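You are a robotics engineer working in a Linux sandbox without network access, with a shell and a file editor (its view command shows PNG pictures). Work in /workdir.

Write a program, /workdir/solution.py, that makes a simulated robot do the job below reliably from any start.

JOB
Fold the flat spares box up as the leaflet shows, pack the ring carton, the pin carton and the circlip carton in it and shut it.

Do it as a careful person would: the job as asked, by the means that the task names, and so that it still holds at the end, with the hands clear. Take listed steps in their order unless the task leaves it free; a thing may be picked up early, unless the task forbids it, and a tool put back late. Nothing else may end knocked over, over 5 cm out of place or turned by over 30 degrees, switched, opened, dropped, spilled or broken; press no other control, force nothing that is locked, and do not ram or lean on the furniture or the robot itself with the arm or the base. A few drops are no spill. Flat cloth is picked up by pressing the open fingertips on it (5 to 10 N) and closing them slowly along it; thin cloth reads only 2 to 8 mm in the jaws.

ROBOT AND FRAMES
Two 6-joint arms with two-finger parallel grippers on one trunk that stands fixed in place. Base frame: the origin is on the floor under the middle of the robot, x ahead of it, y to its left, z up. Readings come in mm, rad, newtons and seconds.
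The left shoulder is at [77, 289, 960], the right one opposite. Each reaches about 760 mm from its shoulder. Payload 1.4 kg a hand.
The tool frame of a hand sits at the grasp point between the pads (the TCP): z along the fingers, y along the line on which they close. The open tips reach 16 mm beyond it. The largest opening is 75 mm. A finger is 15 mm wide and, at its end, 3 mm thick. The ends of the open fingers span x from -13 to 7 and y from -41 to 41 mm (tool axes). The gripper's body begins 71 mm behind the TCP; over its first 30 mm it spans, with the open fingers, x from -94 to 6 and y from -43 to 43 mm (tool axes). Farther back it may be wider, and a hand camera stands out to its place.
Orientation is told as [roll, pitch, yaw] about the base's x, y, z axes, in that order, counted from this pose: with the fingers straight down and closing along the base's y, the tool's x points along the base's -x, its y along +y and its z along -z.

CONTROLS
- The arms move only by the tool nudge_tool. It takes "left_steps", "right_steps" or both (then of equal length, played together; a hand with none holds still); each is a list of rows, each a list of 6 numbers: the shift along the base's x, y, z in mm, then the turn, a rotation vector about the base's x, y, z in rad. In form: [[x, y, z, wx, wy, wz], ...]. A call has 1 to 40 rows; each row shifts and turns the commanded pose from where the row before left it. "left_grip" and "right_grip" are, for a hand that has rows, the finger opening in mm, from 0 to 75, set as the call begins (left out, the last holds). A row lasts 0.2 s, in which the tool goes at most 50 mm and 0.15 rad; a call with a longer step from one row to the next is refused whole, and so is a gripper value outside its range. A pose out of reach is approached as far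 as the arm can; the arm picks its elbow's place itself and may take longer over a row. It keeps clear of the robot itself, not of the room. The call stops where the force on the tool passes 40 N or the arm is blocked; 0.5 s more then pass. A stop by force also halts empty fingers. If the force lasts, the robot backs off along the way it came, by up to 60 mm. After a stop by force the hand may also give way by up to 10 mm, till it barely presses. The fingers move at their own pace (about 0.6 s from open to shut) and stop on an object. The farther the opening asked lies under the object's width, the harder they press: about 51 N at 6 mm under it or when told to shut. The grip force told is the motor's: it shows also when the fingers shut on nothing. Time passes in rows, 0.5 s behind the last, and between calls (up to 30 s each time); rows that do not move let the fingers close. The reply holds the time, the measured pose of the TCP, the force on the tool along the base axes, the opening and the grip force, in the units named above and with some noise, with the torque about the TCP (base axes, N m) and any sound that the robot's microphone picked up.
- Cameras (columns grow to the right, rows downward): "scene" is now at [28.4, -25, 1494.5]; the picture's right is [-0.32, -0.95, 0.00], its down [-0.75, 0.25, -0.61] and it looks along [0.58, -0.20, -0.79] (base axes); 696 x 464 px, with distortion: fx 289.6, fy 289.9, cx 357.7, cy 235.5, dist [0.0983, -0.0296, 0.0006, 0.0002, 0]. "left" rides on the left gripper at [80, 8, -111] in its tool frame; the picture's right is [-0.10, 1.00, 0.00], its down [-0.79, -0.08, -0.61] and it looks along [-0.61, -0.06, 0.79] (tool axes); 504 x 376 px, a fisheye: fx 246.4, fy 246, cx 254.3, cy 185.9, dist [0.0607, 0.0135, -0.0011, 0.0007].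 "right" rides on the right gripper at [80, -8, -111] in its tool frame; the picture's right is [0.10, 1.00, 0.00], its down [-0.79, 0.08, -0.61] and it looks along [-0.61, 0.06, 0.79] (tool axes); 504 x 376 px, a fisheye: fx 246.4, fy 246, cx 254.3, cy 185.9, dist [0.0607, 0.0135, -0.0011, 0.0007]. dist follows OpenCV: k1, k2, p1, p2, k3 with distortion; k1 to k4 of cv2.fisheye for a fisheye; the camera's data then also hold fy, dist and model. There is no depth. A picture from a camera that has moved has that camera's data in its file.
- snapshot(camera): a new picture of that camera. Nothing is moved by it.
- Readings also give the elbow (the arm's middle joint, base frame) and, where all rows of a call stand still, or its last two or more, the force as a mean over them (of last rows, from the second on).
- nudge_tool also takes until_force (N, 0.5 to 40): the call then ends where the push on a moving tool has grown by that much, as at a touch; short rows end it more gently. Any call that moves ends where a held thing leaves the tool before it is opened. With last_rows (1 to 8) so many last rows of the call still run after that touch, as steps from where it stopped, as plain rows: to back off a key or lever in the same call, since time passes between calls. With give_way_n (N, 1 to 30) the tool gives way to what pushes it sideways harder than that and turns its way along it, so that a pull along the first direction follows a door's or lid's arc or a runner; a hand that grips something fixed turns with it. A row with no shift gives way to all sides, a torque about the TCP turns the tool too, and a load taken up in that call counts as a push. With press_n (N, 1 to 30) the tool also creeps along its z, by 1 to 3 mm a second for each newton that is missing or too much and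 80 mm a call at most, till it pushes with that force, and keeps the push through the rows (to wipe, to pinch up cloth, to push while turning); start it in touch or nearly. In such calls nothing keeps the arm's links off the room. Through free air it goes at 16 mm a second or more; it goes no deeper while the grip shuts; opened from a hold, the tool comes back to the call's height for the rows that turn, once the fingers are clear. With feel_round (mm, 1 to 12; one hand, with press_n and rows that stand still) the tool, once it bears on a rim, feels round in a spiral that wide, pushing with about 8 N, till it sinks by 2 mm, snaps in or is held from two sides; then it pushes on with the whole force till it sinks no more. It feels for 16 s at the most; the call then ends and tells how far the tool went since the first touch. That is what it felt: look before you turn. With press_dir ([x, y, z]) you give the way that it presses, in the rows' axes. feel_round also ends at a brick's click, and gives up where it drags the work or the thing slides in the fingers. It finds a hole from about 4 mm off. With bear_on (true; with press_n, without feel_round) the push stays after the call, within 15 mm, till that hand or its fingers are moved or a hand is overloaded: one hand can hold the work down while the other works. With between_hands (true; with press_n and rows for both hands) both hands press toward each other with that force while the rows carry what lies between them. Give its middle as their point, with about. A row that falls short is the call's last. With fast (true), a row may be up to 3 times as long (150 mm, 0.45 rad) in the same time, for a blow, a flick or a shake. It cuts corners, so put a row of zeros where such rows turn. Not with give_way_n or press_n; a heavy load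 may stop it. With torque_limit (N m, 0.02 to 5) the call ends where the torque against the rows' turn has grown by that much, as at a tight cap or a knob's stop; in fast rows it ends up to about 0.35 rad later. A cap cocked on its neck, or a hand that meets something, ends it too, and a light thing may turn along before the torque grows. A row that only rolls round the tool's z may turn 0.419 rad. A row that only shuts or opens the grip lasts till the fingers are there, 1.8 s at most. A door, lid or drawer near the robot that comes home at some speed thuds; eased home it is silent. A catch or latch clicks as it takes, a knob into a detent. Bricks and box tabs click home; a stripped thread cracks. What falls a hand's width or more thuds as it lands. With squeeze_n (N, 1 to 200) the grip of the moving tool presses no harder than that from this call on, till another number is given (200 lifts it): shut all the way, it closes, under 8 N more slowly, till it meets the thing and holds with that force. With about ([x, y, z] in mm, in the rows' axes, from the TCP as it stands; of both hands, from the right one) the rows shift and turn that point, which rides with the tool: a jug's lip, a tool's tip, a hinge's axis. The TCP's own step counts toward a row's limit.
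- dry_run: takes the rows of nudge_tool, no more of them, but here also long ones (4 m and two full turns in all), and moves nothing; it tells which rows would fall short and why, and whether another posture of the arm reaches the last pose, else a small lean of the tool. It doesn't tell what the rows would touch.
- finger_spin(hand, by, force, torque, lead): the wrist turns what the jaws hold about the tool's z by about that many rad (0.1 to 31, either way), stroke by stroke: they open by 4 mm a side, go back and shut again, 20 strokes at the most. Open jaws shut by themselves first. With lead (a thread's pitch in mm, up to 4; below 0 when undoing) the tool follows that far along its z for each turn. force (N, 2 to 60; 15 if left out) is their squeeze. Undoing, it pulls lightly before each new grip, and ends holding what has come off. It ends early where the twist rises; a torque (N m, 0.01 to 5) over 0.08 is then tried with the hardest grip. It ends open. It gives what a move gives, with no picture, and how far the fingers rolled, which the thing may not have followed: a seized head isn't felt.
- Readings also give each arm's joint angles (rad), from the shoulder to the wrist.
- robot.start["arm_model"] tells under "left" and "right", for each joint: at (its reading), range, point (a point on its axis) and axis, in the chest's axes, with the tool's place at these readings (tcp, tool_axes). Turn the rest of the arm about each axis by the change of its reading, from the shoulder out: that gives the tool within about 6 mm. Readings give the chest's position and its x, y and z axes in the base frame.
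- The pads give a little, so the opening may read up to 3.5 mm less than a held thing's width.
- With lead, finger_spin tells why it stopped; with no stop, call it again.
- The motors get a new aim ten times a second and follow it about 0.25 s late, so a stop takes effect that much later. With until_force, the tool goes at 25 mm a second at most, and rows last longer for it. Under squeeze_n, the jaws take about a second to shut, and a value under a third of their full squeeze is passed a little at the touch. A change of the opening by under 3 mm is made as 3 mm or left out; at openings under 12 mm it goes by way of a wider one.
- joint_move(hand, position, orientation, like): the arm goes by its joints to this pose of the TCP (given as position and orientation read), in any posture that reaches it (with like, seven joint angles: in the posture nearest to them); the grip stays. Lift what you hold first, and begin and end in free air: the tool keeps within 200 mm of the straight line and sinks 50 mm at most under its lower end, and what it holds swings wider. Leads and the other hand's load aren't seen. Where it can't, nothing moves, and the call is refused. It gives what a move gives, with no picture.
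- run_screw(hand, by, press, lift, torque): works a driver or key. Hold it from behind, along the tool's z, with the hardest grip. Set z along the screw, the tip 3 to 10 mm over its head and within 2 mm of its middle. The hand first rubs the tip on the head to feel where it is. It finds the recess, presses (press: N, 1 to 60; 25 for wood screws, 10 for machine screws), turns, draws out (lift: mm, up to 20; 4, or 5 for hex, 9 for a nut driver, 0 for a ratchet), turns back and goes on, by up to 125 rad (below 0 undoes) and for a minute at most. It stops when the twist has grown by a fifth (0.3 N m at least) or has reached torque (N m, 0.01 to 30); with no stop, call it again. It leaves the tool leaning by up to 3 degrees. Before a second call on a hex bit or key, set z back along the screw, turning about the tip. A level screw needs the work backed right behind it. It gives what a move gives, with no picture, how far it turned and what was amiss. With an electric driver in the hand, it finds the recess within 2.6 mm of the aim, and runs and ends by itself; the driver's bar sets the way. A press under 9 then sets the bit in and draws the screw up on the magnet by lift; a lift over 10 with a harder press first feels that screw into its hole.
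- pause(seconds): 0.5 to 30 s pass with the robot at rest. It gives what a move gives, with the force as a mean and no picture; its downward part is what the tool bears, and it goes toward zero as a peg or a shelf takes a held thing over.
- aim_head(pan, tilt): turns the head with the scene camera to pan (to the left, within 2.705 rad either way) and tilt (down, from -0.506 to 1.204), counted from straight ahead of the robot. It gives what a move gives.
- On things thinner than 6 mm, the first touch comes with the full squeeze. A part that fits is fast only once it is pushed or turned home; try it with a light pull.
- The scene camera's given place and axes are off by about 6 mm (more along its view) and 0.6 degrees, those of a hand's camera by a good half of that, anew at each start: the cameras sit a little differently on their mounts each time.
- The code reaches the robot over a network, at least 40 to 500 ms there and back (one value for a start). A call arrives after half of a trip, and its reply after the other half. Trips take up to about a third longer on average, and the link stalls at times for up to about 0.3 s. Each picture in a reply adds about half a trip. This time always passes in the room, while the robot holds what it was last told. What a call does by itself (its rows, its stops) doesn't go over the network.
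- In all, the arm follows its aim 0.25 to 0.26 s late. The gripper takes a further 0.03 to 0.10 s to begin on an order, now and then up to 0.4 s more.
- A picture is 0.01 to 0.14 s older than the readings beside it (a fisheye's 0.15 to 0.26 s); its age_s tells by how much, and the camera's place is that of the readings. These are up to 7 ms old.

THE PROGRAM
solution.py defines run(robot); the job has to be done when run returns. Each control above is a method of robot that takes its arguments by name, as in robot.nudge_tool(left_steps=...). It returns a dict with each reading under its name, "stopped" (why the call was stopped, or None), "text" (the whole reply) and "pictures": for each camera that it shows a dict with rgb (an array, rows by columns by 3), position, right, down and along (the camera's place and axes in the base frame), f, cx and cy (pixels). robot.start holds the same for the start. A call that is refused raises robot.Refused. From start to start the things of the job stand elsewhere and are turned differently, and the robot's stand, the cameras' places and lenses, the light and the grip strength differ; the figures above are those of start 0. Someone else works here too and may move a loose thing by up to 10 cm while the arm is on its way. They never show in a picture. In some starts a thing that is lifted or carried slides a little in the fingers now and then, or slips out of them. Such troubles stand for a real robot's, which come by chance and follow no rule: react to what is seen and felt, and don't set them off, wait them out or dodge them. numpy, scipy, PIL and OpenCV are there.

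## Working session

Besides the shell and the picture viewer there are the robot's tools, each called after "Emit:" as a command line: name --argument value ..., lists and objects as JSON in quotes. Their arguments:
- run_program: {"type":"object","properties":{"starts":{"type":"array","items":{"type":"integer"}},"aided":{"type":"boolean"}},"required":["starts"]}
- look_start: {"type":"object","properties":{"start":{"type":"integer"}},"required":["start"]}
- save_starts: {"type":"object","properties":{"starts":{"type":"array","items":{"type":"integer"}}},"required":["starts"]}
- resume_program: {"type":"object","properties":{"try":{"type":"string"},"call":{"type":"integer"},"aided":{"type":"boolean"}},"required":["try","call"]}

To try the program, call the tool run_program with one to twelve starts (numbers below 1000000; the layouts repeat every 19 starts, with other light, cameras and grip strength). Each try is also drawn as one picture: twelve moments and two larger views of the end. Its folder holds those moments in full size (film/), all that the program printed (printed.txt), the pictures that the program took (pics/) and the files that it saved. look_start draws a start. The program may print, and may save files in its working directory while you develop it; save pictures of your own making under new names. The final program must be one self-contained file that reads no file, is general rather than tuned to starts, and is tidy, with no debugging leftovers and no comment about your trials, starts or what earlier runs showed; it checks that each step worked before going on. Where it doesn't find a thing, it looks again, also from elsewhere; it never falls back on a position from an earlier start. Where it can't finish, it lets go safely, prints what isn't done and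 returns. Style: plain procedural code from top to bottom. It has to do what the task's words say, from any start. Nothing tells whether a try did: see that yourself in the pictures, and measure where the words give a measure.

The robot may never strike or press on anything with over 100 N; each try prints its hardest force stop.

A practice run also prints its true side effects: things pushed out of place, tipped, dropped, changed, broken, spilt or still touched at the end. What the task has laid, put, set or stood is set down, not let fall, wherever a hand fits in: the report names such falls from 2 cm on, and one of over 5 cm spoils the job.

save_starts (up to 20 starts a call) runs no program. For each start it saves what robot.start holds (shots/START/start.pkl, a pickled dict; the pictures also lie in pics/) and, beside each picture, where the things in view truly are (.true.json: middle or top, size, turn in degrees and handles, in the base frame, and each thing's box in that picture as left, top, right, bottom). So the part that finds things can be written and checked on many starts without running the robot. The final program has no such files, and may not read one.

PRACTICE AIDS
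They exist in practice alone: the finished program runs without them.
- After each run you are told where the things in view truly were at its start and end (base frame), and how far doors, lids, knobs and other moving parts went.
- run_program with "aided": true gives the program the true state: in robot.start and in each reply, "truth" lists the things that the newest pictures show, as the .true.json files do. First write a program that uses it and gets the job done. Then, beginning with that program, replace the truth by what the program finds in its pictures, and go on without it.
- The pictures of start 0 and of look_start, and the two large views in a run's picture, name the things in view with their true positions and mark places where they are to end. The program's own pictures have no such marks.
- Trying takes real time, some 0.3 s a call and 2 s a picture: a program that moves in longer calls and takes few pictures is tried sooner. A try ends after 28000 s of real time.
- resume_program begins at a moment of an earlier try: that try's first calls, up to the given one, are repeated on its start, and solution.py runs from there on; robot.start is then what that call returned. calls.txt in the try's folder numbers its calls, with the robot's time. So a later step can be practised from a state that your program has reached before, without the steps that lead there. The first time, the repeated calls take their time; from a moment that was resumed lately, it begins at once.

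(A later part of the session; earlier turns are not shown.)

```bash
cd /workdir && cat src/j_slide.py src/m_pack.py
```

```text
# ---------------------------------------------------------------- sliding the box to where the hands can work

def stand_poses(job, stands):
    """Poses of the box for rows of x, y and yaw."""
    return np.concatenate([stands[..., :2], np.full_like(stands[..., :1], job.x[2])], -1), spin(2, stands[..., 2])


def stand_costs(job, stands):
    """Rates places for the box by its room from other things and by how well the table bears its floor."""
    poses = panel_poses((np.zeros(3), np.eye(3)), job.x[FOLDS])
    spots = grid_points(np.linspace(-75, 75, 6), np.arange(-160, 250, 25), [0])
    card = np.vstack([place(pose, np.vstack([EDGES.at[EDGES.panel == k][::4], spots[outside(PANELS[k], spots) <= 0]]))
                      for k, pose in enumerate(poses)])
    origins, rots = stand_poses(job, stands)
    points = origins[..., None, :] + turned(rots, card)
    floor = origins[..., None, :] + turned(rots, grid_points([-WALL_U, WALL_U], [-WALL_V, WALL_V], [0]))
    return (crowding(thing_gaps(job, points).min(-1), 8, 28) + 3 * (~on_table(job, floor)).sum(-1)
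            + crowding(block_gaps(SHELF_POSE, SHELF_HALF, points).min(-1), 4, 40))


def wall_pinches(job):
    """Spots and tool rotations, in the box frame, at which a standing wall can be pinched, and what they cost."""
    leans = np.arange(-40, 41, 10)
    if job.locked:
        walls = [(HOLD_SPOTS["front"][::2], tool_choices(np.pi / 2, [0], leans, [90, 270]))]
    else:
        walls = [(grid_points([s * (WALL_U + 24 / np.tan(fold(job, "side" + TAG[s])))], [-30, 0, 30], [24]),
                  tool_choices(heading_of(-s * EX), [12, 0, -10], leans, [90, 270]))
                 for s in (-1, 1) if fold(job, "side" + TAG[s]) > 62 * DEG]
    pairs = [(spot, rot) for spots, rots in walls for spot in spots for rot in rots]
    return np.reshape([p[0] for p in pairs], (-1, 3)), np.reshape([p[1] for p in pairs], (-1, 3, 3))


def slide_pieces(job, route):
    """Splits a route of the box into pieces that one pinch each can do. Returns None if it cannot be done."""
    spots, rots = wall_pinches(job)
    held = spots - np.einsum("nij,nj->ni", rots, lowest_point(rots) * [1, 0, 1])
    origins, axes = stand_poses(job, route)
    positions, turns = origins + np.einsum("kij,nj->nki", axes, held), axes @ rots[:, None]
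    touched = FRONT_PANELS if job.locked else ("side-", "side+")
    balls = arm_balls("left", np.zeros((len(rots), 6)), positions[:, 0], turns[:, 0], PINCH_OPENING)
    gaps = card_gaps(present_panels(job), balls, touched, FINGER_SIDE != 0)[:, :-len(LINK_BALLS)].min(1)
    costs = np.full((2,) + positions.shape[:2], np.inf)
    for i, hand in enumerate(HANDS):
        for k in range(len(route)):
            rated = path_costs(job, hand, positions[:, k, None], turns[:, k, None], PINCH_OPENING, [], np.zeros(3))
            costs[i, rated.keep, k] = rated.costs + (crowding(gaps, 3, 10) + 2 * (1 + rots[:, 2, 2]))[rated.keep]
    pieces, first = [], 0
    while first < len(route) - 1:
        worst = np.maximum.accumulate(costs[..., first:], -1)
        steps = (worst < 3).sum(-1) - 1
        if steps.max() < 1 or len(pieces) > 3:
            return None
        i, n = np.unravel_index(worst[..., steps.max()].argmin(), steps.shape)
        pieces.append(SimpleNamespace(hand=HANDS[i], spot=spots[n], rot=rots[n],
                                      route=route[first:first + steps.max() + 1]))
        first += steps.max()
    return pieces


def plan_slide(job, goal):
    """A clear way for the box to the place goal, as pieces, or None."""
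    start, count = job.x[STAND], 120
    moves = np.tile([*(goal - start)[:2], wrap(goal[2] - start[2])], (count, 1))
    if abs(moves[0, 2]) > 2:
        moves[::2, 2] -= np.sign(moves[0, 2]) * 2 * np.pi
    share = np.linspace(0, 1, int(np.linalg.norm(moves[0] * [1, 1, 300]) / 22) + 6)[:, None]
    waves, bows = np.sin(np.pi * share * [1, 2, 3]) / [1, 2, 3], np.zeros((3, 3))
    for spread in (1, 0.6, 0.3, 0.15):
        bows = bows + job.random.normal(0, spread, (count, 3, 3)) * np.linspace(0, 1, count)[:, None, None] * [80, 80, 0.3]
        routes = start + share * moves[:, None] + waves @ bows
        crowded = stand_costs(job, routes)
        crowded -= crowded[0, 0] * (1 - share[:, 0]) ** 2
        lengths = np.linalg.norm(np.diff(routes, axis=1) * [1, 1, 200], axis=-1).sum(1)
        ranks = np.argsort(crowded.max(1) + crowded.mean(1) + lengths / 200)
        for k in ranks[:2]:
            pieces = slide_pieces(job, routes[k]) if crowded[k].max() < 2.5 else None
            if pieces:
                return pieces
        bows, moves = bows[ranks[0]], moves[[ranks[0]] * count]
    return None


def slide_box(job, piece):
    """Pinches a wall and slides the box along a route."""
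    hand = piece.hand
    park(job, OTHER[hand])
    pinch_wall(job, hand, piece.spot, box_pose(job.x)[1] @ piece.rot)
    tool, box, thickness = tool_pose(job, hand), box_pose(job.x), job.arms[hand].opening
    held = local(box, tool[0]), box[1].T @ tool[1]
    share = np.linspace(0, 1, 2 * len(piece.route))
    route = between(piece.route, share * (len(piece.route) - 1))
    off = job.x[STAND] - route[0]
    origins, axes = stand_poses(job, route + np.outer(1 - share, [*off[:2], wrap(off[2])]))
    origins[:-1, 2] += 3
    stopped = follow(job, {hand: (origins + axes @ held[0], axes @ held[1])})
    tool = tool_pose(job, hand)
    rot = tool[1] @ held[1].T
    job.x[STAND] = *(tool[0] - rot @ held[0])[:2], heading_of(rot[:, 0])
    loosen(job, 6, 3 * DEG)
    if stopped or job.arms[hand].opening < thickness - 1.2:
        raise Failed("the box did not follow the hand")
    stand_off(job, hand)
    aim_head(job, heading_of(job.x))
    glance(job, hand)


def imagined(job, stand):
    """A copy of the job with the box at another place and both hands free."""
    trial = twin(job)
    trial.x[STAND] = stand
    trial.arms = {hand: SimpleNamespace(**{**vars(arm), "holds": None}) for hand, arm in job.arms.items()}
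    return trial


def stands_to_try(job, liked):
    """Free places for the box, well apart, from those nearest to a liked one or to its mirror image on."""
    liked = liked + [(x, -y, 180 - yaw) for x, y, yaw in liked]
    stands = grid_points(np.arange(260, 541, 15), np.arange(-300, 301, 15), np.arange(-180, 180, 7.5) * DEG)

    def apart(other):
        offsets = stands - other
        return np.hypot(np.hypot(offsets[:, 0], 0.6 * offsets[:, 1]), 130 * wrap(offsets[:, 2]))

    ranks = np.min([apart([x, y, yaw * DEG]) for x, y, yaw in liked], 0) + 0.12 * apart(job.x[STAND])
    ranks += 25 * (np.cos(stands[:, 2]) * np.cos(job.x[5]) < 0)
    nearest = np.argsort(ranks)[:12000]
    stands, ranks = stands[nearest], ranks[nearest]
    costs = stand_costs(job, stands)
    ranks = np.where(costs < 1.5, ranks + 25 * costs, np.inf)
    picks = []
    while len(picks) < 80 and np.isfinite(ranks.min()):
        picks.append(stands[ranks.argmin()])
        ranks[apart(picks[-1]) < 32] = np.inf
    return picks


def slide_for(job, move, total):
    """The pieces of a slide to a place at which a move costs clearly less than total; none if there is no such place."""
    best, pieces = total - 1, []
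    for tried, stand in enumerate(stands_to_try(job, move.liked)):
        if best < move.fair - 1 + 0.12 * tried and (pieces or tried > 24):
            break
        total = move.planner(imagined(job, stand), move).total
        way = plan_slide(job, stand) if total < best else None
        if way:
            best, pieces = total, way
    return pieces


def find_plan(job, move):
    """Plans a move. Where the hands cannot do it well, the box is first slid to a better place."""
    plan = move.planner(job, move)
    for _ in range(3):
        pieces = slide_for(job, move, plan.total) if plan.total > move.fair and len(wall_pinches(job)[0]) else []
        if not pieces:
            break
        for piece in pieces:
            slide_box(job, piece)
        plan = move.planner(job, move)
    if plan is NO_PLAN:
        raise Failed("the hands cannot get at the box")
    return plan


def let_go(job):
    """Frees both hands, the one that holds the box down last, and parks them."""
    for hand in sorted(HANDS, key=lambda h: job.arms[h].holds is not None):
        if np.linalg.norm(tool_pose(job, hand)[0] - park_pose(hand)[0]) > 40:
            stand_off(job, hand, np.clip(job.x[2] + 72 - tip_place(job, hand)[2], 45, 75))
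    first, second = sorted(HANDS, key=lambda h: -tool_pose(job, h)[0][2])
    try:
        park(job, first)
    except Failed:
        stand_off(job, first)
    park(job, second)
    park(job, first)


def try_move(job, move, attempt):
    """Plans and plays a move; later attempts go about it differently. After trouble it lets go and looks again."""
    job.variety, job.before = 0.5 * attempt, job.x[FOLDS].copy()
    job.tried = job.tried if attempt else []
    try:
        job.tried = job.tried + [find_plan(job, move)]
        move.player(job, move, job.tried[-1])
    except (Failed, job.robot.Refused):
        let_go(job)
        doubt(job, PANELS[INDEX[move.panel]].line, 20 * DEG)
        look_again(job)
    if (job.x[FOLDS] - job.before).max() > 8 * DEG:
        job.tried = []
    job.variety = 0.0


# ---------------------------------------------------------------- packing

CARTON_SQUEEZE, CARRY_HEIGHT = 7.0, 70.0
CLEAR_MIDDLE, CLEAR_HALF = np.array([0.0, 4.0]), np.array([83.0, 53.0])  # the floor that wings and flap leave free


def carton_grips(twist, lean, tilt):
    """Tool rotations in a carton's frame. The fingers lean along its held faces and tilt across them."""
    return spin(2, twist) @ spin(1, -lean) @ spin(0, tilt) @ DOWN


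def grip_positions(rots, middles, base, opening):
    """Tool positions at which the fingers' ends lie round cartons at middles that stand at the height base."""
    claws = turned(rots, claw_points(0))
    lowest = claws[..., 2].min(-1)
    low = (claws[..., 2] < lowest[..., None] + 9)[..., None]
    positions = middles - (claws * low).sum(-2) / low.sum(-2)
    positions[..., 2] = base + 3.5 - lowest + np.abs(rots[..., 2, 1]) * opening / 2
    return positions


def floor_slots(job, name):
    """Places (u, v, turn) on the box's floor for a carton, and their costs, which are least at the box's ends."""
    size = CARTON_SIZE[name]
    slots = grid_points(np.arange(-72, 73, 8), [-20, -8, 4, 16, 28], np.arange(4) * np.pi / 2)
    half = np.abs(spin(2, slots[:, 2]) @ size)[:, :2] / 2
    spare = CLEAR_HALF - np.abs(slots[:, :2] - CLEAR_MIDDLE) - half
    costs = 0.03 * spare[:, 0] + 0.1 * (half[:, 0] - half.min()) + 0.01 * np.abs(slots[:, 1] - CLEAR_MIDDLE[1])
    for other, (middle, axes) in job.packed.items():
        gaps = np.abs(slots[:, :2] - middle[:2]) - half - (np.abs(axes) @ CARTON_SIZE[other])[:2] / 2
        costs += crowding(gaps.max(1), 5, 16)
    keep = (spare.min(1) > 4) & (costs < 5)
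    return slots[keep], costs[keep] - costs[keep].min(initial=5)


def table_slots(job, name):
    """Free places (u, v, turn) on the table from which a carton is easy to take, and their costs."""
    spots = grid_points(np.arange(275, 520, 15), np.arange(-330, 330, 15), [job.x[2]])
    spots = spots[[cv2.pointPolygonTest(job.footing, (x, y), True) > -8 for x, y, _ in spots]]
    others = SimpleNamespace(**{**vars(job), "packed": [name, *job.packed]})
    card = [panel_distance(panel, pose, spots + up * EZ) for panel, pose in zip(PANELS, present_panels(job)) for up in (0, 40)]
    costs = (crowding(np.min(card + [thing_gaps(others, spots)], 0), 55, 95)
             + ((spots[:, 0] - 380) / 150) ** 2 + np.linalg.norm(spots - job.cartons[name][0], axis=1) / 400)
    best = np.argsort(costs)[:12]
    turns = np.arange(0, 360, 20) * DEG
    slots = [[u, v, angle] for u, v, _ in local(box_pose(job.x), spots[best]) for angle in turns]
    return np.reshape(slots, (-1, 3)), np.repeat(costs[best], len(turns))


def over_carton(positions, rots):
    """Where the hand waits before it takes a carton: a little above it, and from there back along the fingers."""
    return positions + 24 * EZ + rots[..., 2] * (CARRY_HEIGHT - 24) / rots[..., 2:, 2]


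def rate_reaches(job, hand, starts, positions, rots, opening):
    """Costs of going down from starts to these poses."""
    paths = np.stack([starts, positions + 24 * EZ, positions], 1)
    rated = path_costs(job, hand, paths, np.repeat(rots[:, None], 3, 1), opening, [present_panels(job)] * 3, np.zeros(3))
    balls = local(box_pose(job.x), rated.balls[:, -1])
    for name, pose in job.packed.items():
        gaps = block_gaps(pose, CARTON_SIZE[name] / 2, balls) - RADII
        rated.costs += crowding(gaps.min(1, initial=99), 2, 8)
    costs = np.full(len(positions), np.inf)
    costs[rated.keep] = rated.costs
    return costs


def plan_pack(job, move):
    size, (middle, axes) = CARTON_SIZE[move.name], job.cartons[move.name]
    slots, slot_costs = move.slots(job, move.name)
    leans = np.arange(-49, 50, 7) * DEG
    twists, tilts, _ = grid_points([0, -12, 12], [0, -8, 8, -15, 15], [0]).T * DEG
    slot, drop_lean = np.divmod(np.arange(len(slots) * len(leans)), len(leans))
    best = NO_PLAN
    for hand in HANDS if len(slots) else ():
        for quarter in range(4):
            width = size[1 - quarter % 2]
            opening = min(width + 24, WIDE)
            grips = carton_grips(twists[:, None] + quarter * np.pi / 2, leans, tilts[:, None])
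            picks = axes @ grips.reshape(-1, 3, 3)
            ends = grip_positions(picks, middle, table_height(job), opening)
            pick_costs = (rate_reaches(job, hand, over_carton(ends, picks), ends, picks, opening).reshape(-1, len(leans))
                          + leans ** 2 + ((twists / (12 * DEG)) ** 2 + (tilts * (width + 16) / 7) ** 2)[:, None])
            askew = pick_costs.min(1).argmin()
            if pick_costs.min() >= best.total:
                continue
            turns = spin(2, slots[slot, 2]) @ grips[askew, drop_lean]
            drops = box_pose(job.x)[1] @ turns
            ends = grip_positions(drops, in_box(job, slots[slot] * [1, 1, 0]), job.x[2] + HALF_CARD, width + 9)
            costs = (rate_reaches(job, hand, ends + CARRY_HEIGHT * EZ, ends, drops, width + 9) + slot_costs[slot]
                     + pick_costs[askew, :, None] + ((leans[:, None] - leans[drop_lean]) / (12 * DEG)) ** 2)
            i, k = np.unravel_index(costs.argmin(), costs.shape)
            if costs[i, k] < best.total:
                best = SimpleNamespace(hand=hand, total=costs[i, k], width=width, opening=opening,
                                       rot=axes @ grips[askew, i], slot=slots[slot[k]], drop_rot=turns[k])
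    return best


def pick_carton(job, name, plan):
    """Takes a carton up. Returns False if it lies elsewhere than the plan thought."""
    hand, (middle, axes) = plan.hand, job.cartons[name]
    position = grip_positions(plan.rot, middle, table_height(job), plan.opening)
    travel(job, hand, (over_carton(position, plan.rot), plan.rot), plan.opening)
    wait(job, 0.5)
    if not find_carton(job, take_view(job, hand), name, middle, 130):
        del job.cartons[name]
        return False
    order = 4 if name == "ring" else 2
    twist = wrap(order * heading_of(axes.T @ job.cartons[name][1][:, 0])) / order
    if np.linalg.norm(job.cartons[name][0] - middle) > 22 or abs(twist) > 14 * DEG:
        return False
    middle, axes, rot = job.cartons[name][0], spin(2, twist) @ axes, spin(2, twist) @ plan.rot
    position = grip_positions(rot, middle, table_height(job), plan.opening)
    slide(job, hand, (position + 24 * EZ, rot), 14)
    settle(job, hand, (position + 24 * EZ, rot))
    slide(job, hand, (position, rot), 7)
    del job.cartons[name]
    shut_jaws(job, hand, CARTON_SQUEEZE)
    check_load(job, plan)
    job.arms[hand].load = local(tool_pose(job, hand), place((middle, axes), CARTON_POINTS * CARTON_SIZE[name]))
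    slide(job, hand, (position + 24 * EZ, rot), 10)
    slide(job, hand, (over_carton(position, rot), rot), 14)
    check_load(job, plan)
    return True


def check_load(job, plan):
    if not plan.width - 6 < job.arms[plan.hand].opening < plan.width + 7:
        raise Failed("a carton is not in the jaws")


def drop_pose(job, plan):
    """The point of the tool and its load that will touch the floor first, where it is to be, and the tool's rotation."""
    rot = box_pose(job.x)[1] @ plan.drop_rot
    load = job.arms[plan.hand].load
    lowest = min((load @ rot[2]).min(), rot[2] @ lowest_point(rot))
    tip = load.mean(0) + (lowest - load.mean(0) @ rot[2]) * rot[2]
    return in_box(job, [*plan.slot[:2], HALF_CARD]), rot, tip


def pack_carton(job, move, plan):
    hand = plan.hand
    if job.arms[hand].holds is not None:
        stand_off(job, hand)
    park(job, OTHER[hand])
    if not pick_carton(job, move.name, plan):
        return
    point, rot, tip = drop_pose(job, plan)
    travel(job, hand, at_tip(point + CARRY_HEIGHT * EZ, rot, tip))
    check_load(job, plan)
    glance(job, hand)
    point, rot, tip = drop_pose(job, plan)
    settle(job, hand, at_tip(point + 58 * EZ, rot, tip), tip)
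    slide(job, hand, at_tip(point + 18 * EZ, rot, tip), 12, tip=tip)
    check_load(job, plan)
    touch_down(job, hand, point, rot, tip)
    through(job, hand, [tip_place(job, hand, tip) + 0.5 * EZ] * 2, rot, tip)
    open_jaws(job, hand, job.arms[hand].opening + 10)
    slide(job, hand, at_tip(point + (CARRY_HEIGHT + 10) * EZ, rot, tip), 12, tip=tip)
    loosen(job, 1.5)
    find_carton(job, look(job, hand), move.name, point, 60)


def lies_inside(job, name):
    corners = local(box_pose(job.x), place(job.cartons[name], CARTON_POINTS * CARTON_SIZE[name]))
    return (np.abs(corners[:, :2] - CLEAR_MIDDLE) < CLEAR_HALF + 5).all()


def pack_move(job, name):
    """A carton that lies too near or too far to be packed in one go is first put down at a better place."""
    move = SimpleNamespace(planner=plan_pack, player=pack_carton, liked=FLAT_STANDS + WING_STANDS, fair=3.0,
                           panel="lid", name=name, slots=floor_slots)
    if not 280 < job.cartons[name][0][0] < 520 and plan_pack(job, move).total > move.fair:
        move.slots, move.fair = table_slots, 6.0
    return move


def pack_cartons(job):
    for name in CARTON_SIZE:
        for attempt in range(9):
            if name not in job.cartons:
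                let_go(job)
                if search_cartons(job, [name]):
                    raise Failed(f"the {name} carton was not found")
            if lies_inside(job, name):
                box, (middle, axes) = box_pose(job.x), job.cartons[name]
                job.packed[name] = local(box, middle), box[1].T @ axes
                break
            try_move(job, pack_move(job, name), attempt // 2)
        else:
            raise Failed(f"the {name} carton is not in the box")
```

```bash
cd /workdir && cp src/k_walls.py /tmp/k_walls_v52.py && diff src/k_walls.py /tmp/k_walls_old.py; cp /tmp/k_walls_old.py src/k_walls.py; cat src/k_walls.py
```

```text
168c168
<     for turns in range(9):
---
>     for _ in range(8):
170c170
<         if height < 38:
---
>         if height < 43:
172,173c172
<         spot = -52 if 0 < turns and height > 46 else -46
<         if ahead < spot - 5:
---
>         if ahead < -53:
175c174
<         lean_on(job, plan, [plan.at, spot, min(height + 8, 64)], [0, 0.9, -1.6], 4)
---
>         lean_on(job, plan, [plan.at, -46, min(height + 8, 64)], [0, 0.9, -1.6], 4)
177,178c176,177
<         lean_on(job, plan, [plan.at, spot + 2, min(height, 58)], [0, 0, -8], 3)
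<         lean_on(job, plan, [plan.at, spot, min(height, 55) - 3], [0, -pull, -18], 6)
---
>         lean_on(job, plan, [plan.at, -44, min(height, 58)], [0, 0, -8], 3)
>         lean_on(job, plan, [plan.at, -46, min(height, 55) - 3], [0, -pull, -18], 3)
182c181
<         pull = np.clip(pull + 0.15 * (box_tip(job, plan)[1] - spot + 2), 0.5, 4)
---
>         pull = np.clip(pull + 0.15 * (box_tip(job, plan)[1] + 48), 0.5, 4)
# ---------------------------------------------------------------- walls and ears

FLAT_STANDS = [(420, 50, 0)]  # x, y and yaw (degrees) at which the hands get at the flat box well


def pry_move(crease, panel, spots, tops, attempt):
    """tops are the tilts (degrees) to which the hand may go, the best first."""
    return SimpleNamespace(planner=plan_pry, player=pry_edge, liked=FLAT_STANDS, fair=3.3, crease=crease, panel=panel,
                           spots=np.array(spots, float), tops=np.array(tops) * DEG, squeeze=(9, 8, 12)[attempt % 3])


def lift_move(crease, panel, spots, rise, giving=None, stride=10):
    return SimpleNamespace(planner=plan_lift, player=lift_edge, liked=FLAT_STANDS, fair=3.5, support="floor",
                           crease=crease, panel=panel, spots=np.array(spots, float), rise=rise * DEG,
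                           giving=giving or {}, stride=stride)


def stroke_move(panel, keys, pushes, spots, depth, by_tip=0, stride=24, thrust=0, extra=1.2, back=0.25, rise=0):
    """keys are the crease angles that the stroke passes, pushes the forces there."""
    return SimpleNamespace(planner=plan_stroke, player=play_stroke, liked=FLAT_STANDS, fair=3.5, support="floor",
                           panel=panel, keys=keys, pushes=pushes, spots=np.array(spots, float),
                           outward=np.sign(spots[0][0]) * EX, depth=depth, by_tip=by_tip, stride=stride,
                           thrust=thrust, extra=extra, back=back, rise=rise)


def side_move(job, s, attempt=0):
    name = "side" + TAG[s]
    now, spots = fold(job, name), [(s * 144.6, v) for v in (0, -45, 45)]
    if now < 3 * DEG:
        return pry_move(name, name, [(s * 144.6, v) for v in (0, -35, 35)], [36, 24], attempt)
    if now < 28 * DEG:
        return lift_move(name, name, spots, 68)
    return stroke_move(name, [{name: now}, {name: 135 * DEG}], [3, 3.4], spots, 11, stride=18, thrust=1, extra=2.2, rise=35)


def raise_sides(job):
    for s in sorted(TAG, key=lambda s: plan_pry(job, side_move(job, s)).total):
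        name, misses = "side" + TAG[s], 0
        while fold(job, name) < 70 * DEG:
            if misses > 7:
                raise Failed("a side wall does not stand up")
            before = fold(job, name)
            try_move(job, side_move(job, s, misses), misses)
            misses += fold(job, name) < before + 5 * DEG


def ear_move(job, end, s, attempt):
    name, wall = end + " ear" + TAG[s], "side" + TAG[s]
    now, upright = fold(job, name), fold(job, wall)
    keys = [{name: now, wall: upright},
            {name: now + 20 * DEG, wall: max(upright, 88 * DEG) if now < 40 * DEG else upright},
            {name: max(90 * DEG, now + 25 * DEG), wall: upright},
            {name: min(132 + 10 * attempt, 150) * DEG, wall: upright - 5 * DEG}]
    return stroke_move(name, keys, [0.9] * 4, [(s * 141, 114.3 * (1 if end == "back" else -1))], 27, by_tip=3, back=0.3)


def fold_ear(job, end, s):
    for attempt in range(6):
        if fold(job, end + " ear" + TAG[s]) > 65 * DEG:
            return
        try_move(job, ear_move(job, end, s, attempt), attempt)
    raise Failed("an ear does not stay folded in")


def fold_ears(job):
    ears = [INDEX[end + " ear" + TAG[s]] for end in ("front", "back") for s in TAG]
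    for _ in range(3):
        for end in ("front", "back"):
            for s in TAG:
                fold_ear(job, end, s)
        square_sides(job, 72 * DEG)
        let_go(job)
        doubt(job, ears, 25 * DEG)
        look_again(job)
        if min(fold(job, PANELS[k].name) for k in ears) > 50 * DEG:
            return
    raise Failed("an ear does not stay folded in")


def square_sides(job, least):
    """Pushes the side walls upright if they lean out."""
    for s in TAG:
        name = "side" + TAG[s]
        if fold(job, name) < least:
            spots = [(s * 144.6, v) for v in (0, -30, 30)]
            try_move(job, stroke_move(name, [{name: fold(job, name)}, {name: 92 * DEG}], [1, 1.5], spots, 11, extra=1), 0)


def front_edge_height(job):
    return place(present_panels(job)[INDEX["inner"]], [0, -170.6, 0])[2] - job.x[2]


def front_move(job, attempt):
    spots = [(u, -170.6) for u in (0, -15, 15)]
    if front_edge_height(job) > 3:
        return lift_move("front", "inner", spots, 76 - 0.8 * fold(job, "front") / DEG)
    if attempt % 4 == 3:
        return lift_move("front", "inner", spots, 36)
    return pry_move("rim", "inner", spots, [30, 22], attempt)


def raise_front(job):
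    misses = 0
    while fold(job, "front") < (24 if front_edge_height(job) < 50 else 12) * DEG:
        if misses > 9:
            raise Failed("the front wall does not come up")
        before = front_edge_height(job)
        try_move(job, front_move(job, misses), misses)
        misses += front_edge_height(job) < before + 3


# ---------------------------------------------------------------- rolling the inner wall over

ROLL_OPENING = 66.0


def roll_track(job, stages, sizes, u):
    """The track on which a fingertip curls the inner front wall over."""
    poses = [stage[INDEX["inner"]] for stage in stages]
    normals = np.array([pose[1][:, 2] for pose in poses])
    points, edges = (np.array([place(pose, [u, v, -HALF_CARD]) for pose in poses]) for v in (-149, -170.6))
    inward = box_pose(job.x)[1][:, 1]
    back, overhang = np.clip(normals @ inward, 0, 1)[:, None], np.maximum((points - edges) @ inward, 0)[:, None]
    return SimpleNamespace(points=points - normals * back * (2.5 + 3 * back ** 4) - overhang * inward, normals=normals,
                           forces=sizes[:, None] * normals, steering=0.1)


def plan_roll(job, move):
    inward = box_pose(job.x)[1][:, 1]
    stages, sizes = stroke_stages(job, move, 6)
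    choices = tool_choices(heading_of(inward), [0], np.arange(-45, 46, 7.5), [90, 270], False)
    tips = lowest_point(choices) * [1, 0, 1] + np.sign(choices[:, :, 1] @ inward)[:, None] * EY * ROLL_OPENING / 2
    tips[np.abs(choices[:, 2, 0]) < 0.01, 0] = TIP[0]
    options = []
    for u in (0, -12, 12):
        track = roll_track(job, stages, sizes, u)
        points = np.vstack([track.points, in_box(job, [[u, -32, 52], [u, -46, 6], [0, -34, 74]])])
        forces = np.vstack([track.forces, np.outer([-14, -4, 0], EZ)])
        rots = np.repeat(choices[:, None], len(points), 1)
        positions = points - np.einsum("nkij,nj->nki", rots, tips)
        for hand in HANDS:
            rated = path_costs(job, hand, positions, rots, ROLL_OPENING, stages, forces, ["inner", "rim"], FINGER_SIDE != 0)
            rated.costs += 5 * (1 + choices[rated.keep, 2, 2]) + 0.01 * abs(u)
            options += [SimpleNamespace(hand=hand, cost=rated.costs[i], balls=rated.balls[i], aimed=rated.aimed[i],
                                        rot=choices[rated.keep[i]], tip=tips[rated.keep[i]], at=u,
                                        points=track.points, forces=track.forces) for i in best_few(rated, 5)]
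    return pair_up(job, options, "floor", stages)


def box_tip(job, plan):
    return local(box_pose(job.x), tip_place(job, plan.hand, plan.tip))


def lean_on(job, plan, point, force, rows=5):
    """Takes the plan's tip to a point, while its push changes to force (both in the box frame)."""
    forces = np.linspace(plan.force, box_pose(job.x)[1] @ force, rows + 1)[1:]
    points = np.linspace(tip_place(job, plan.hand, plan.tip), in_box(job, point), rows + 1)[1:]
    plan.force = forces[-1]
    through(job, plan.hand, points, plan.rot, plan.tip, forces, forces)


def capture_ears(job, plan):
    """Eases and presses the inner wall by turns till it has drawn the side walls in and slips past the ears.

    The finger bears near the rim, which makes the crease under the rim give before the one beyond it.
    """
    pull = 2.0
    for _ in range(8):
        _, ahead, height = box_tip(job, plan)
        if height < 43:
            return
        if ahead < -53:
            lean_on(job, plan, [plan.at, ahead, 68], [0, 0, 0], 3)
        lean_on(job, plan, [plan.at, -46, min(height + 8, 64)], [0, 0.9, -1.6], 4)
        wait(job, 1)
        lean_on(job, plan, [plan.at, -44, min(height, 58)], [0, 0, -8], 3)
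        lean_on(job, plan, [plan.at, -46, min(height, 55) - 3], [0, -pull, -18], 3)
        for _ in range(3):
            if box_tip(job, plan)[2] > 43:
                wait(job, 4)
        pull = np.clip(pull + 0.15 * (box_tip(job, plan)[1] + 48), 0.5, 4)
    raise Failed("the inner wall does not go down")


def move_jaws(job, plan, opening, squeeze, point, force, tilt=0):
    """Takes the middle between the fingertips to a point while its push changes to force (both in the box frame).

    The hand ends tilted into the box by tilt (degrees). Returns the opening.
    """
    hand, middle, axes = plan.hand, plan.tip * [1, 0, 1], box_pose(job.x)[1]
    goal = at_tip(in_box(job, point), turn(-tilt * DEG * axes[:, 0]) @ plan.rot, middle)
    forces = np.linspace(plan.force, axes @ force, 6)[1:]
    plan.force = forces[-1]
    follow(job, {hand: line(tool_pose(job, hand), goal, tip=middle, rows=5)}, {hand: opening}, rest=3,
           pushes={hand: forces}, squeeze_n=squeeze)
    return job.arms[hand].opening


def pinch_rolled(job, plan):
    """Pinches the inner wall against the front wall, then rocks the hand so that it drags the tabs into their slots.

    Tells whether the walls have come together.
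    """
    lean_on(job, plan, [plan.at, -47, 28], [0, -3, -4.5])
    job.arms[plan.hand].gripping = True
    move_jaws(job, plan, 20, 25, [plan.at, -63, 24], [0, -3, -4])
    move_jaws(job, plan, 24, 25, [plan.at, -61, 14], [0, -1, -6])
    for squeeze, height in ((30, 10), (40, 3), (50, 3), (50, 3)):
        opening = move_jaws(job, plan, 0, squeeze, [plan.at, -68, height], [0, 0, -4])
        if opening < 13:
            break
    if not 5 < opening < 13:
        return False
    for tilt in (5, 9, 12, 15):
        if job.clicks < 2:
            move_jaws(job, plan, 0, squeeze, [plan.at, -68, box_tip(job, plan)[2]], [0, 0, -8], tilt)
    return True


def press_tabs(job, hand, rot):
    """Presses on the rim till both tabs have clicked home."""
    plan = SimpleNamespace(hand=hand, rot=rot, tip=lowest_point(rot), force=np.zeros(3))
    slide(job, hand, at_tip(in_box(job, [0, -67, 79]), rot, plan.tip), 12, grip=0, tip=plan.tip, rest=2)
    if glance(job, hand) < 0.65 or job.arms[hand].opening > 3:
        raise Failed("the inner wall has sprung open")
    for u in (0, -25, 25):
        if job.clicks >= 2:
            return
        lean_on(job, plan, [u, -67.5, 62], [0, 0, 0])
        lean_on(job, plan, [u, -67.5, 56], [0, 0, 0], 2)
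        for force in (3, 8, 14, 20):
            if job.clicks < 2:
                lean_on(job, plan, [u, -67.5, 50], [0, 0, -force])
        lean_on(job, plan, [u, -67.5, 52], [0, 0, 0])
        lean_on(job, plan, [u, -67.5, 72], [0, 0, 0])


def expect_rolled(job):
    for name, angle in zip(LOCKED_PANELS, (89.5, 80, 99, 89.5, 89.5, 88.7, 88.7)):
        expect(job, name, angle * DEG, 1.5 * DEG)


def roll_over(job, move, plan):
    """Curls the inner wall over with one finger of the open hand, pinches it against the front wall and locks it."""
    hand, rot, tip = plan.hand, plan.rot, plan.tip
    take_hold(job, plan)
    for last in (False, True):
        move.keys[0] = {name: fold(job, name) for name in move.keys[0]}
        track = roll_track(job, *stroke_stages(job, move, 30), plan.at)
        behind = track.points[0] - 14 * box_pose(job.x)[1][:, 1]
        if not last:
            travel(job, hand, at_tip(behind + 26 * EZ, rot, tip), ROLL_OPENING)
            glance(job, hand)
    through(job, hand, [behind + 16 * EZ, behind + 7 * EZ, *np.linspace(behind, track.points[0], 4)], rot, tip)
    expect(job, "front", 55 * DEG, 25 * DEG)
    expect_curl(job, 50 * DEG, 35 * DEG)
    doubt(job, [INDEX[name] for name in ("side-", "side+", "front ear-", "front ear+")], 10 * DEG)
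    plan.force = push_along(job, plan, track, 14, 1, 19)[1]
    if box_tip(job, plan)[1] < -WALL_V - 4:
        raise Failed("the inner wall has not curled over")
    capture_ears(job, plan)
    caught = pinch_rolled(job, plan)
    open_jaws(job, hand, WIDE)
    if not caught:
        raise Failed("the inner wall was not caught")
    expect_rolled(job)
    stand_off(job, hand, 76)
    press_tabs(job, hand, rot)
    if job.clicks < 2:
        raise Failed("the tabs have not clicked")


def roll_move(job):
    names = ("front", "rim", "inner")
    keys = [{name: fold(job, name) for name in names}]
    keys += [{name: max(angle * DEG, fold(job, name)) for name, angle in zip(names, angles)}
             for angles in ((90, 6, 5), (94, 30, 14), (94, 58, 20))]
    return SimpleNamespace(planner=plan_roll, player=roll_over, liked=FLAT_STANDS, fair=3.5, panel="inner", keys=keys,
                           pushes=[0.5, 2.6, 5.9, 7.8])


def lock_front(job):
    job.clicks = 0
    for attempt in range(6):
        square_sides(job, 66 * DEG)
        raise_front(job)
        try_move(job, roll_move(job), attempt)
        if job.clicks >= 2 and fold(job, "front") > 80 * DEG:
            expect_rolled(job)
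            job.locked = True
            return
    raise Failed("the inner wall's tabs have not clicked home")


def back_ear_move(job, s):
    name = "back ear" + TAG[s]
    keys = [{name: fold(job, name)}, {name: 110 * DEG}, {name: 155 * DEG}]
    return stroke_move(name, keys, [0.4, 0.9, 1], [(s * 141, 110.3)], 20, back=0.2)


def square_back_ears(job):
    for s in TAG:
        for attempt in range(4):
            if fold(job, "back ear" + TAG[s]) < 84 * DEG:
                try_move(job, back_ear_move(job, s), attempt)
```

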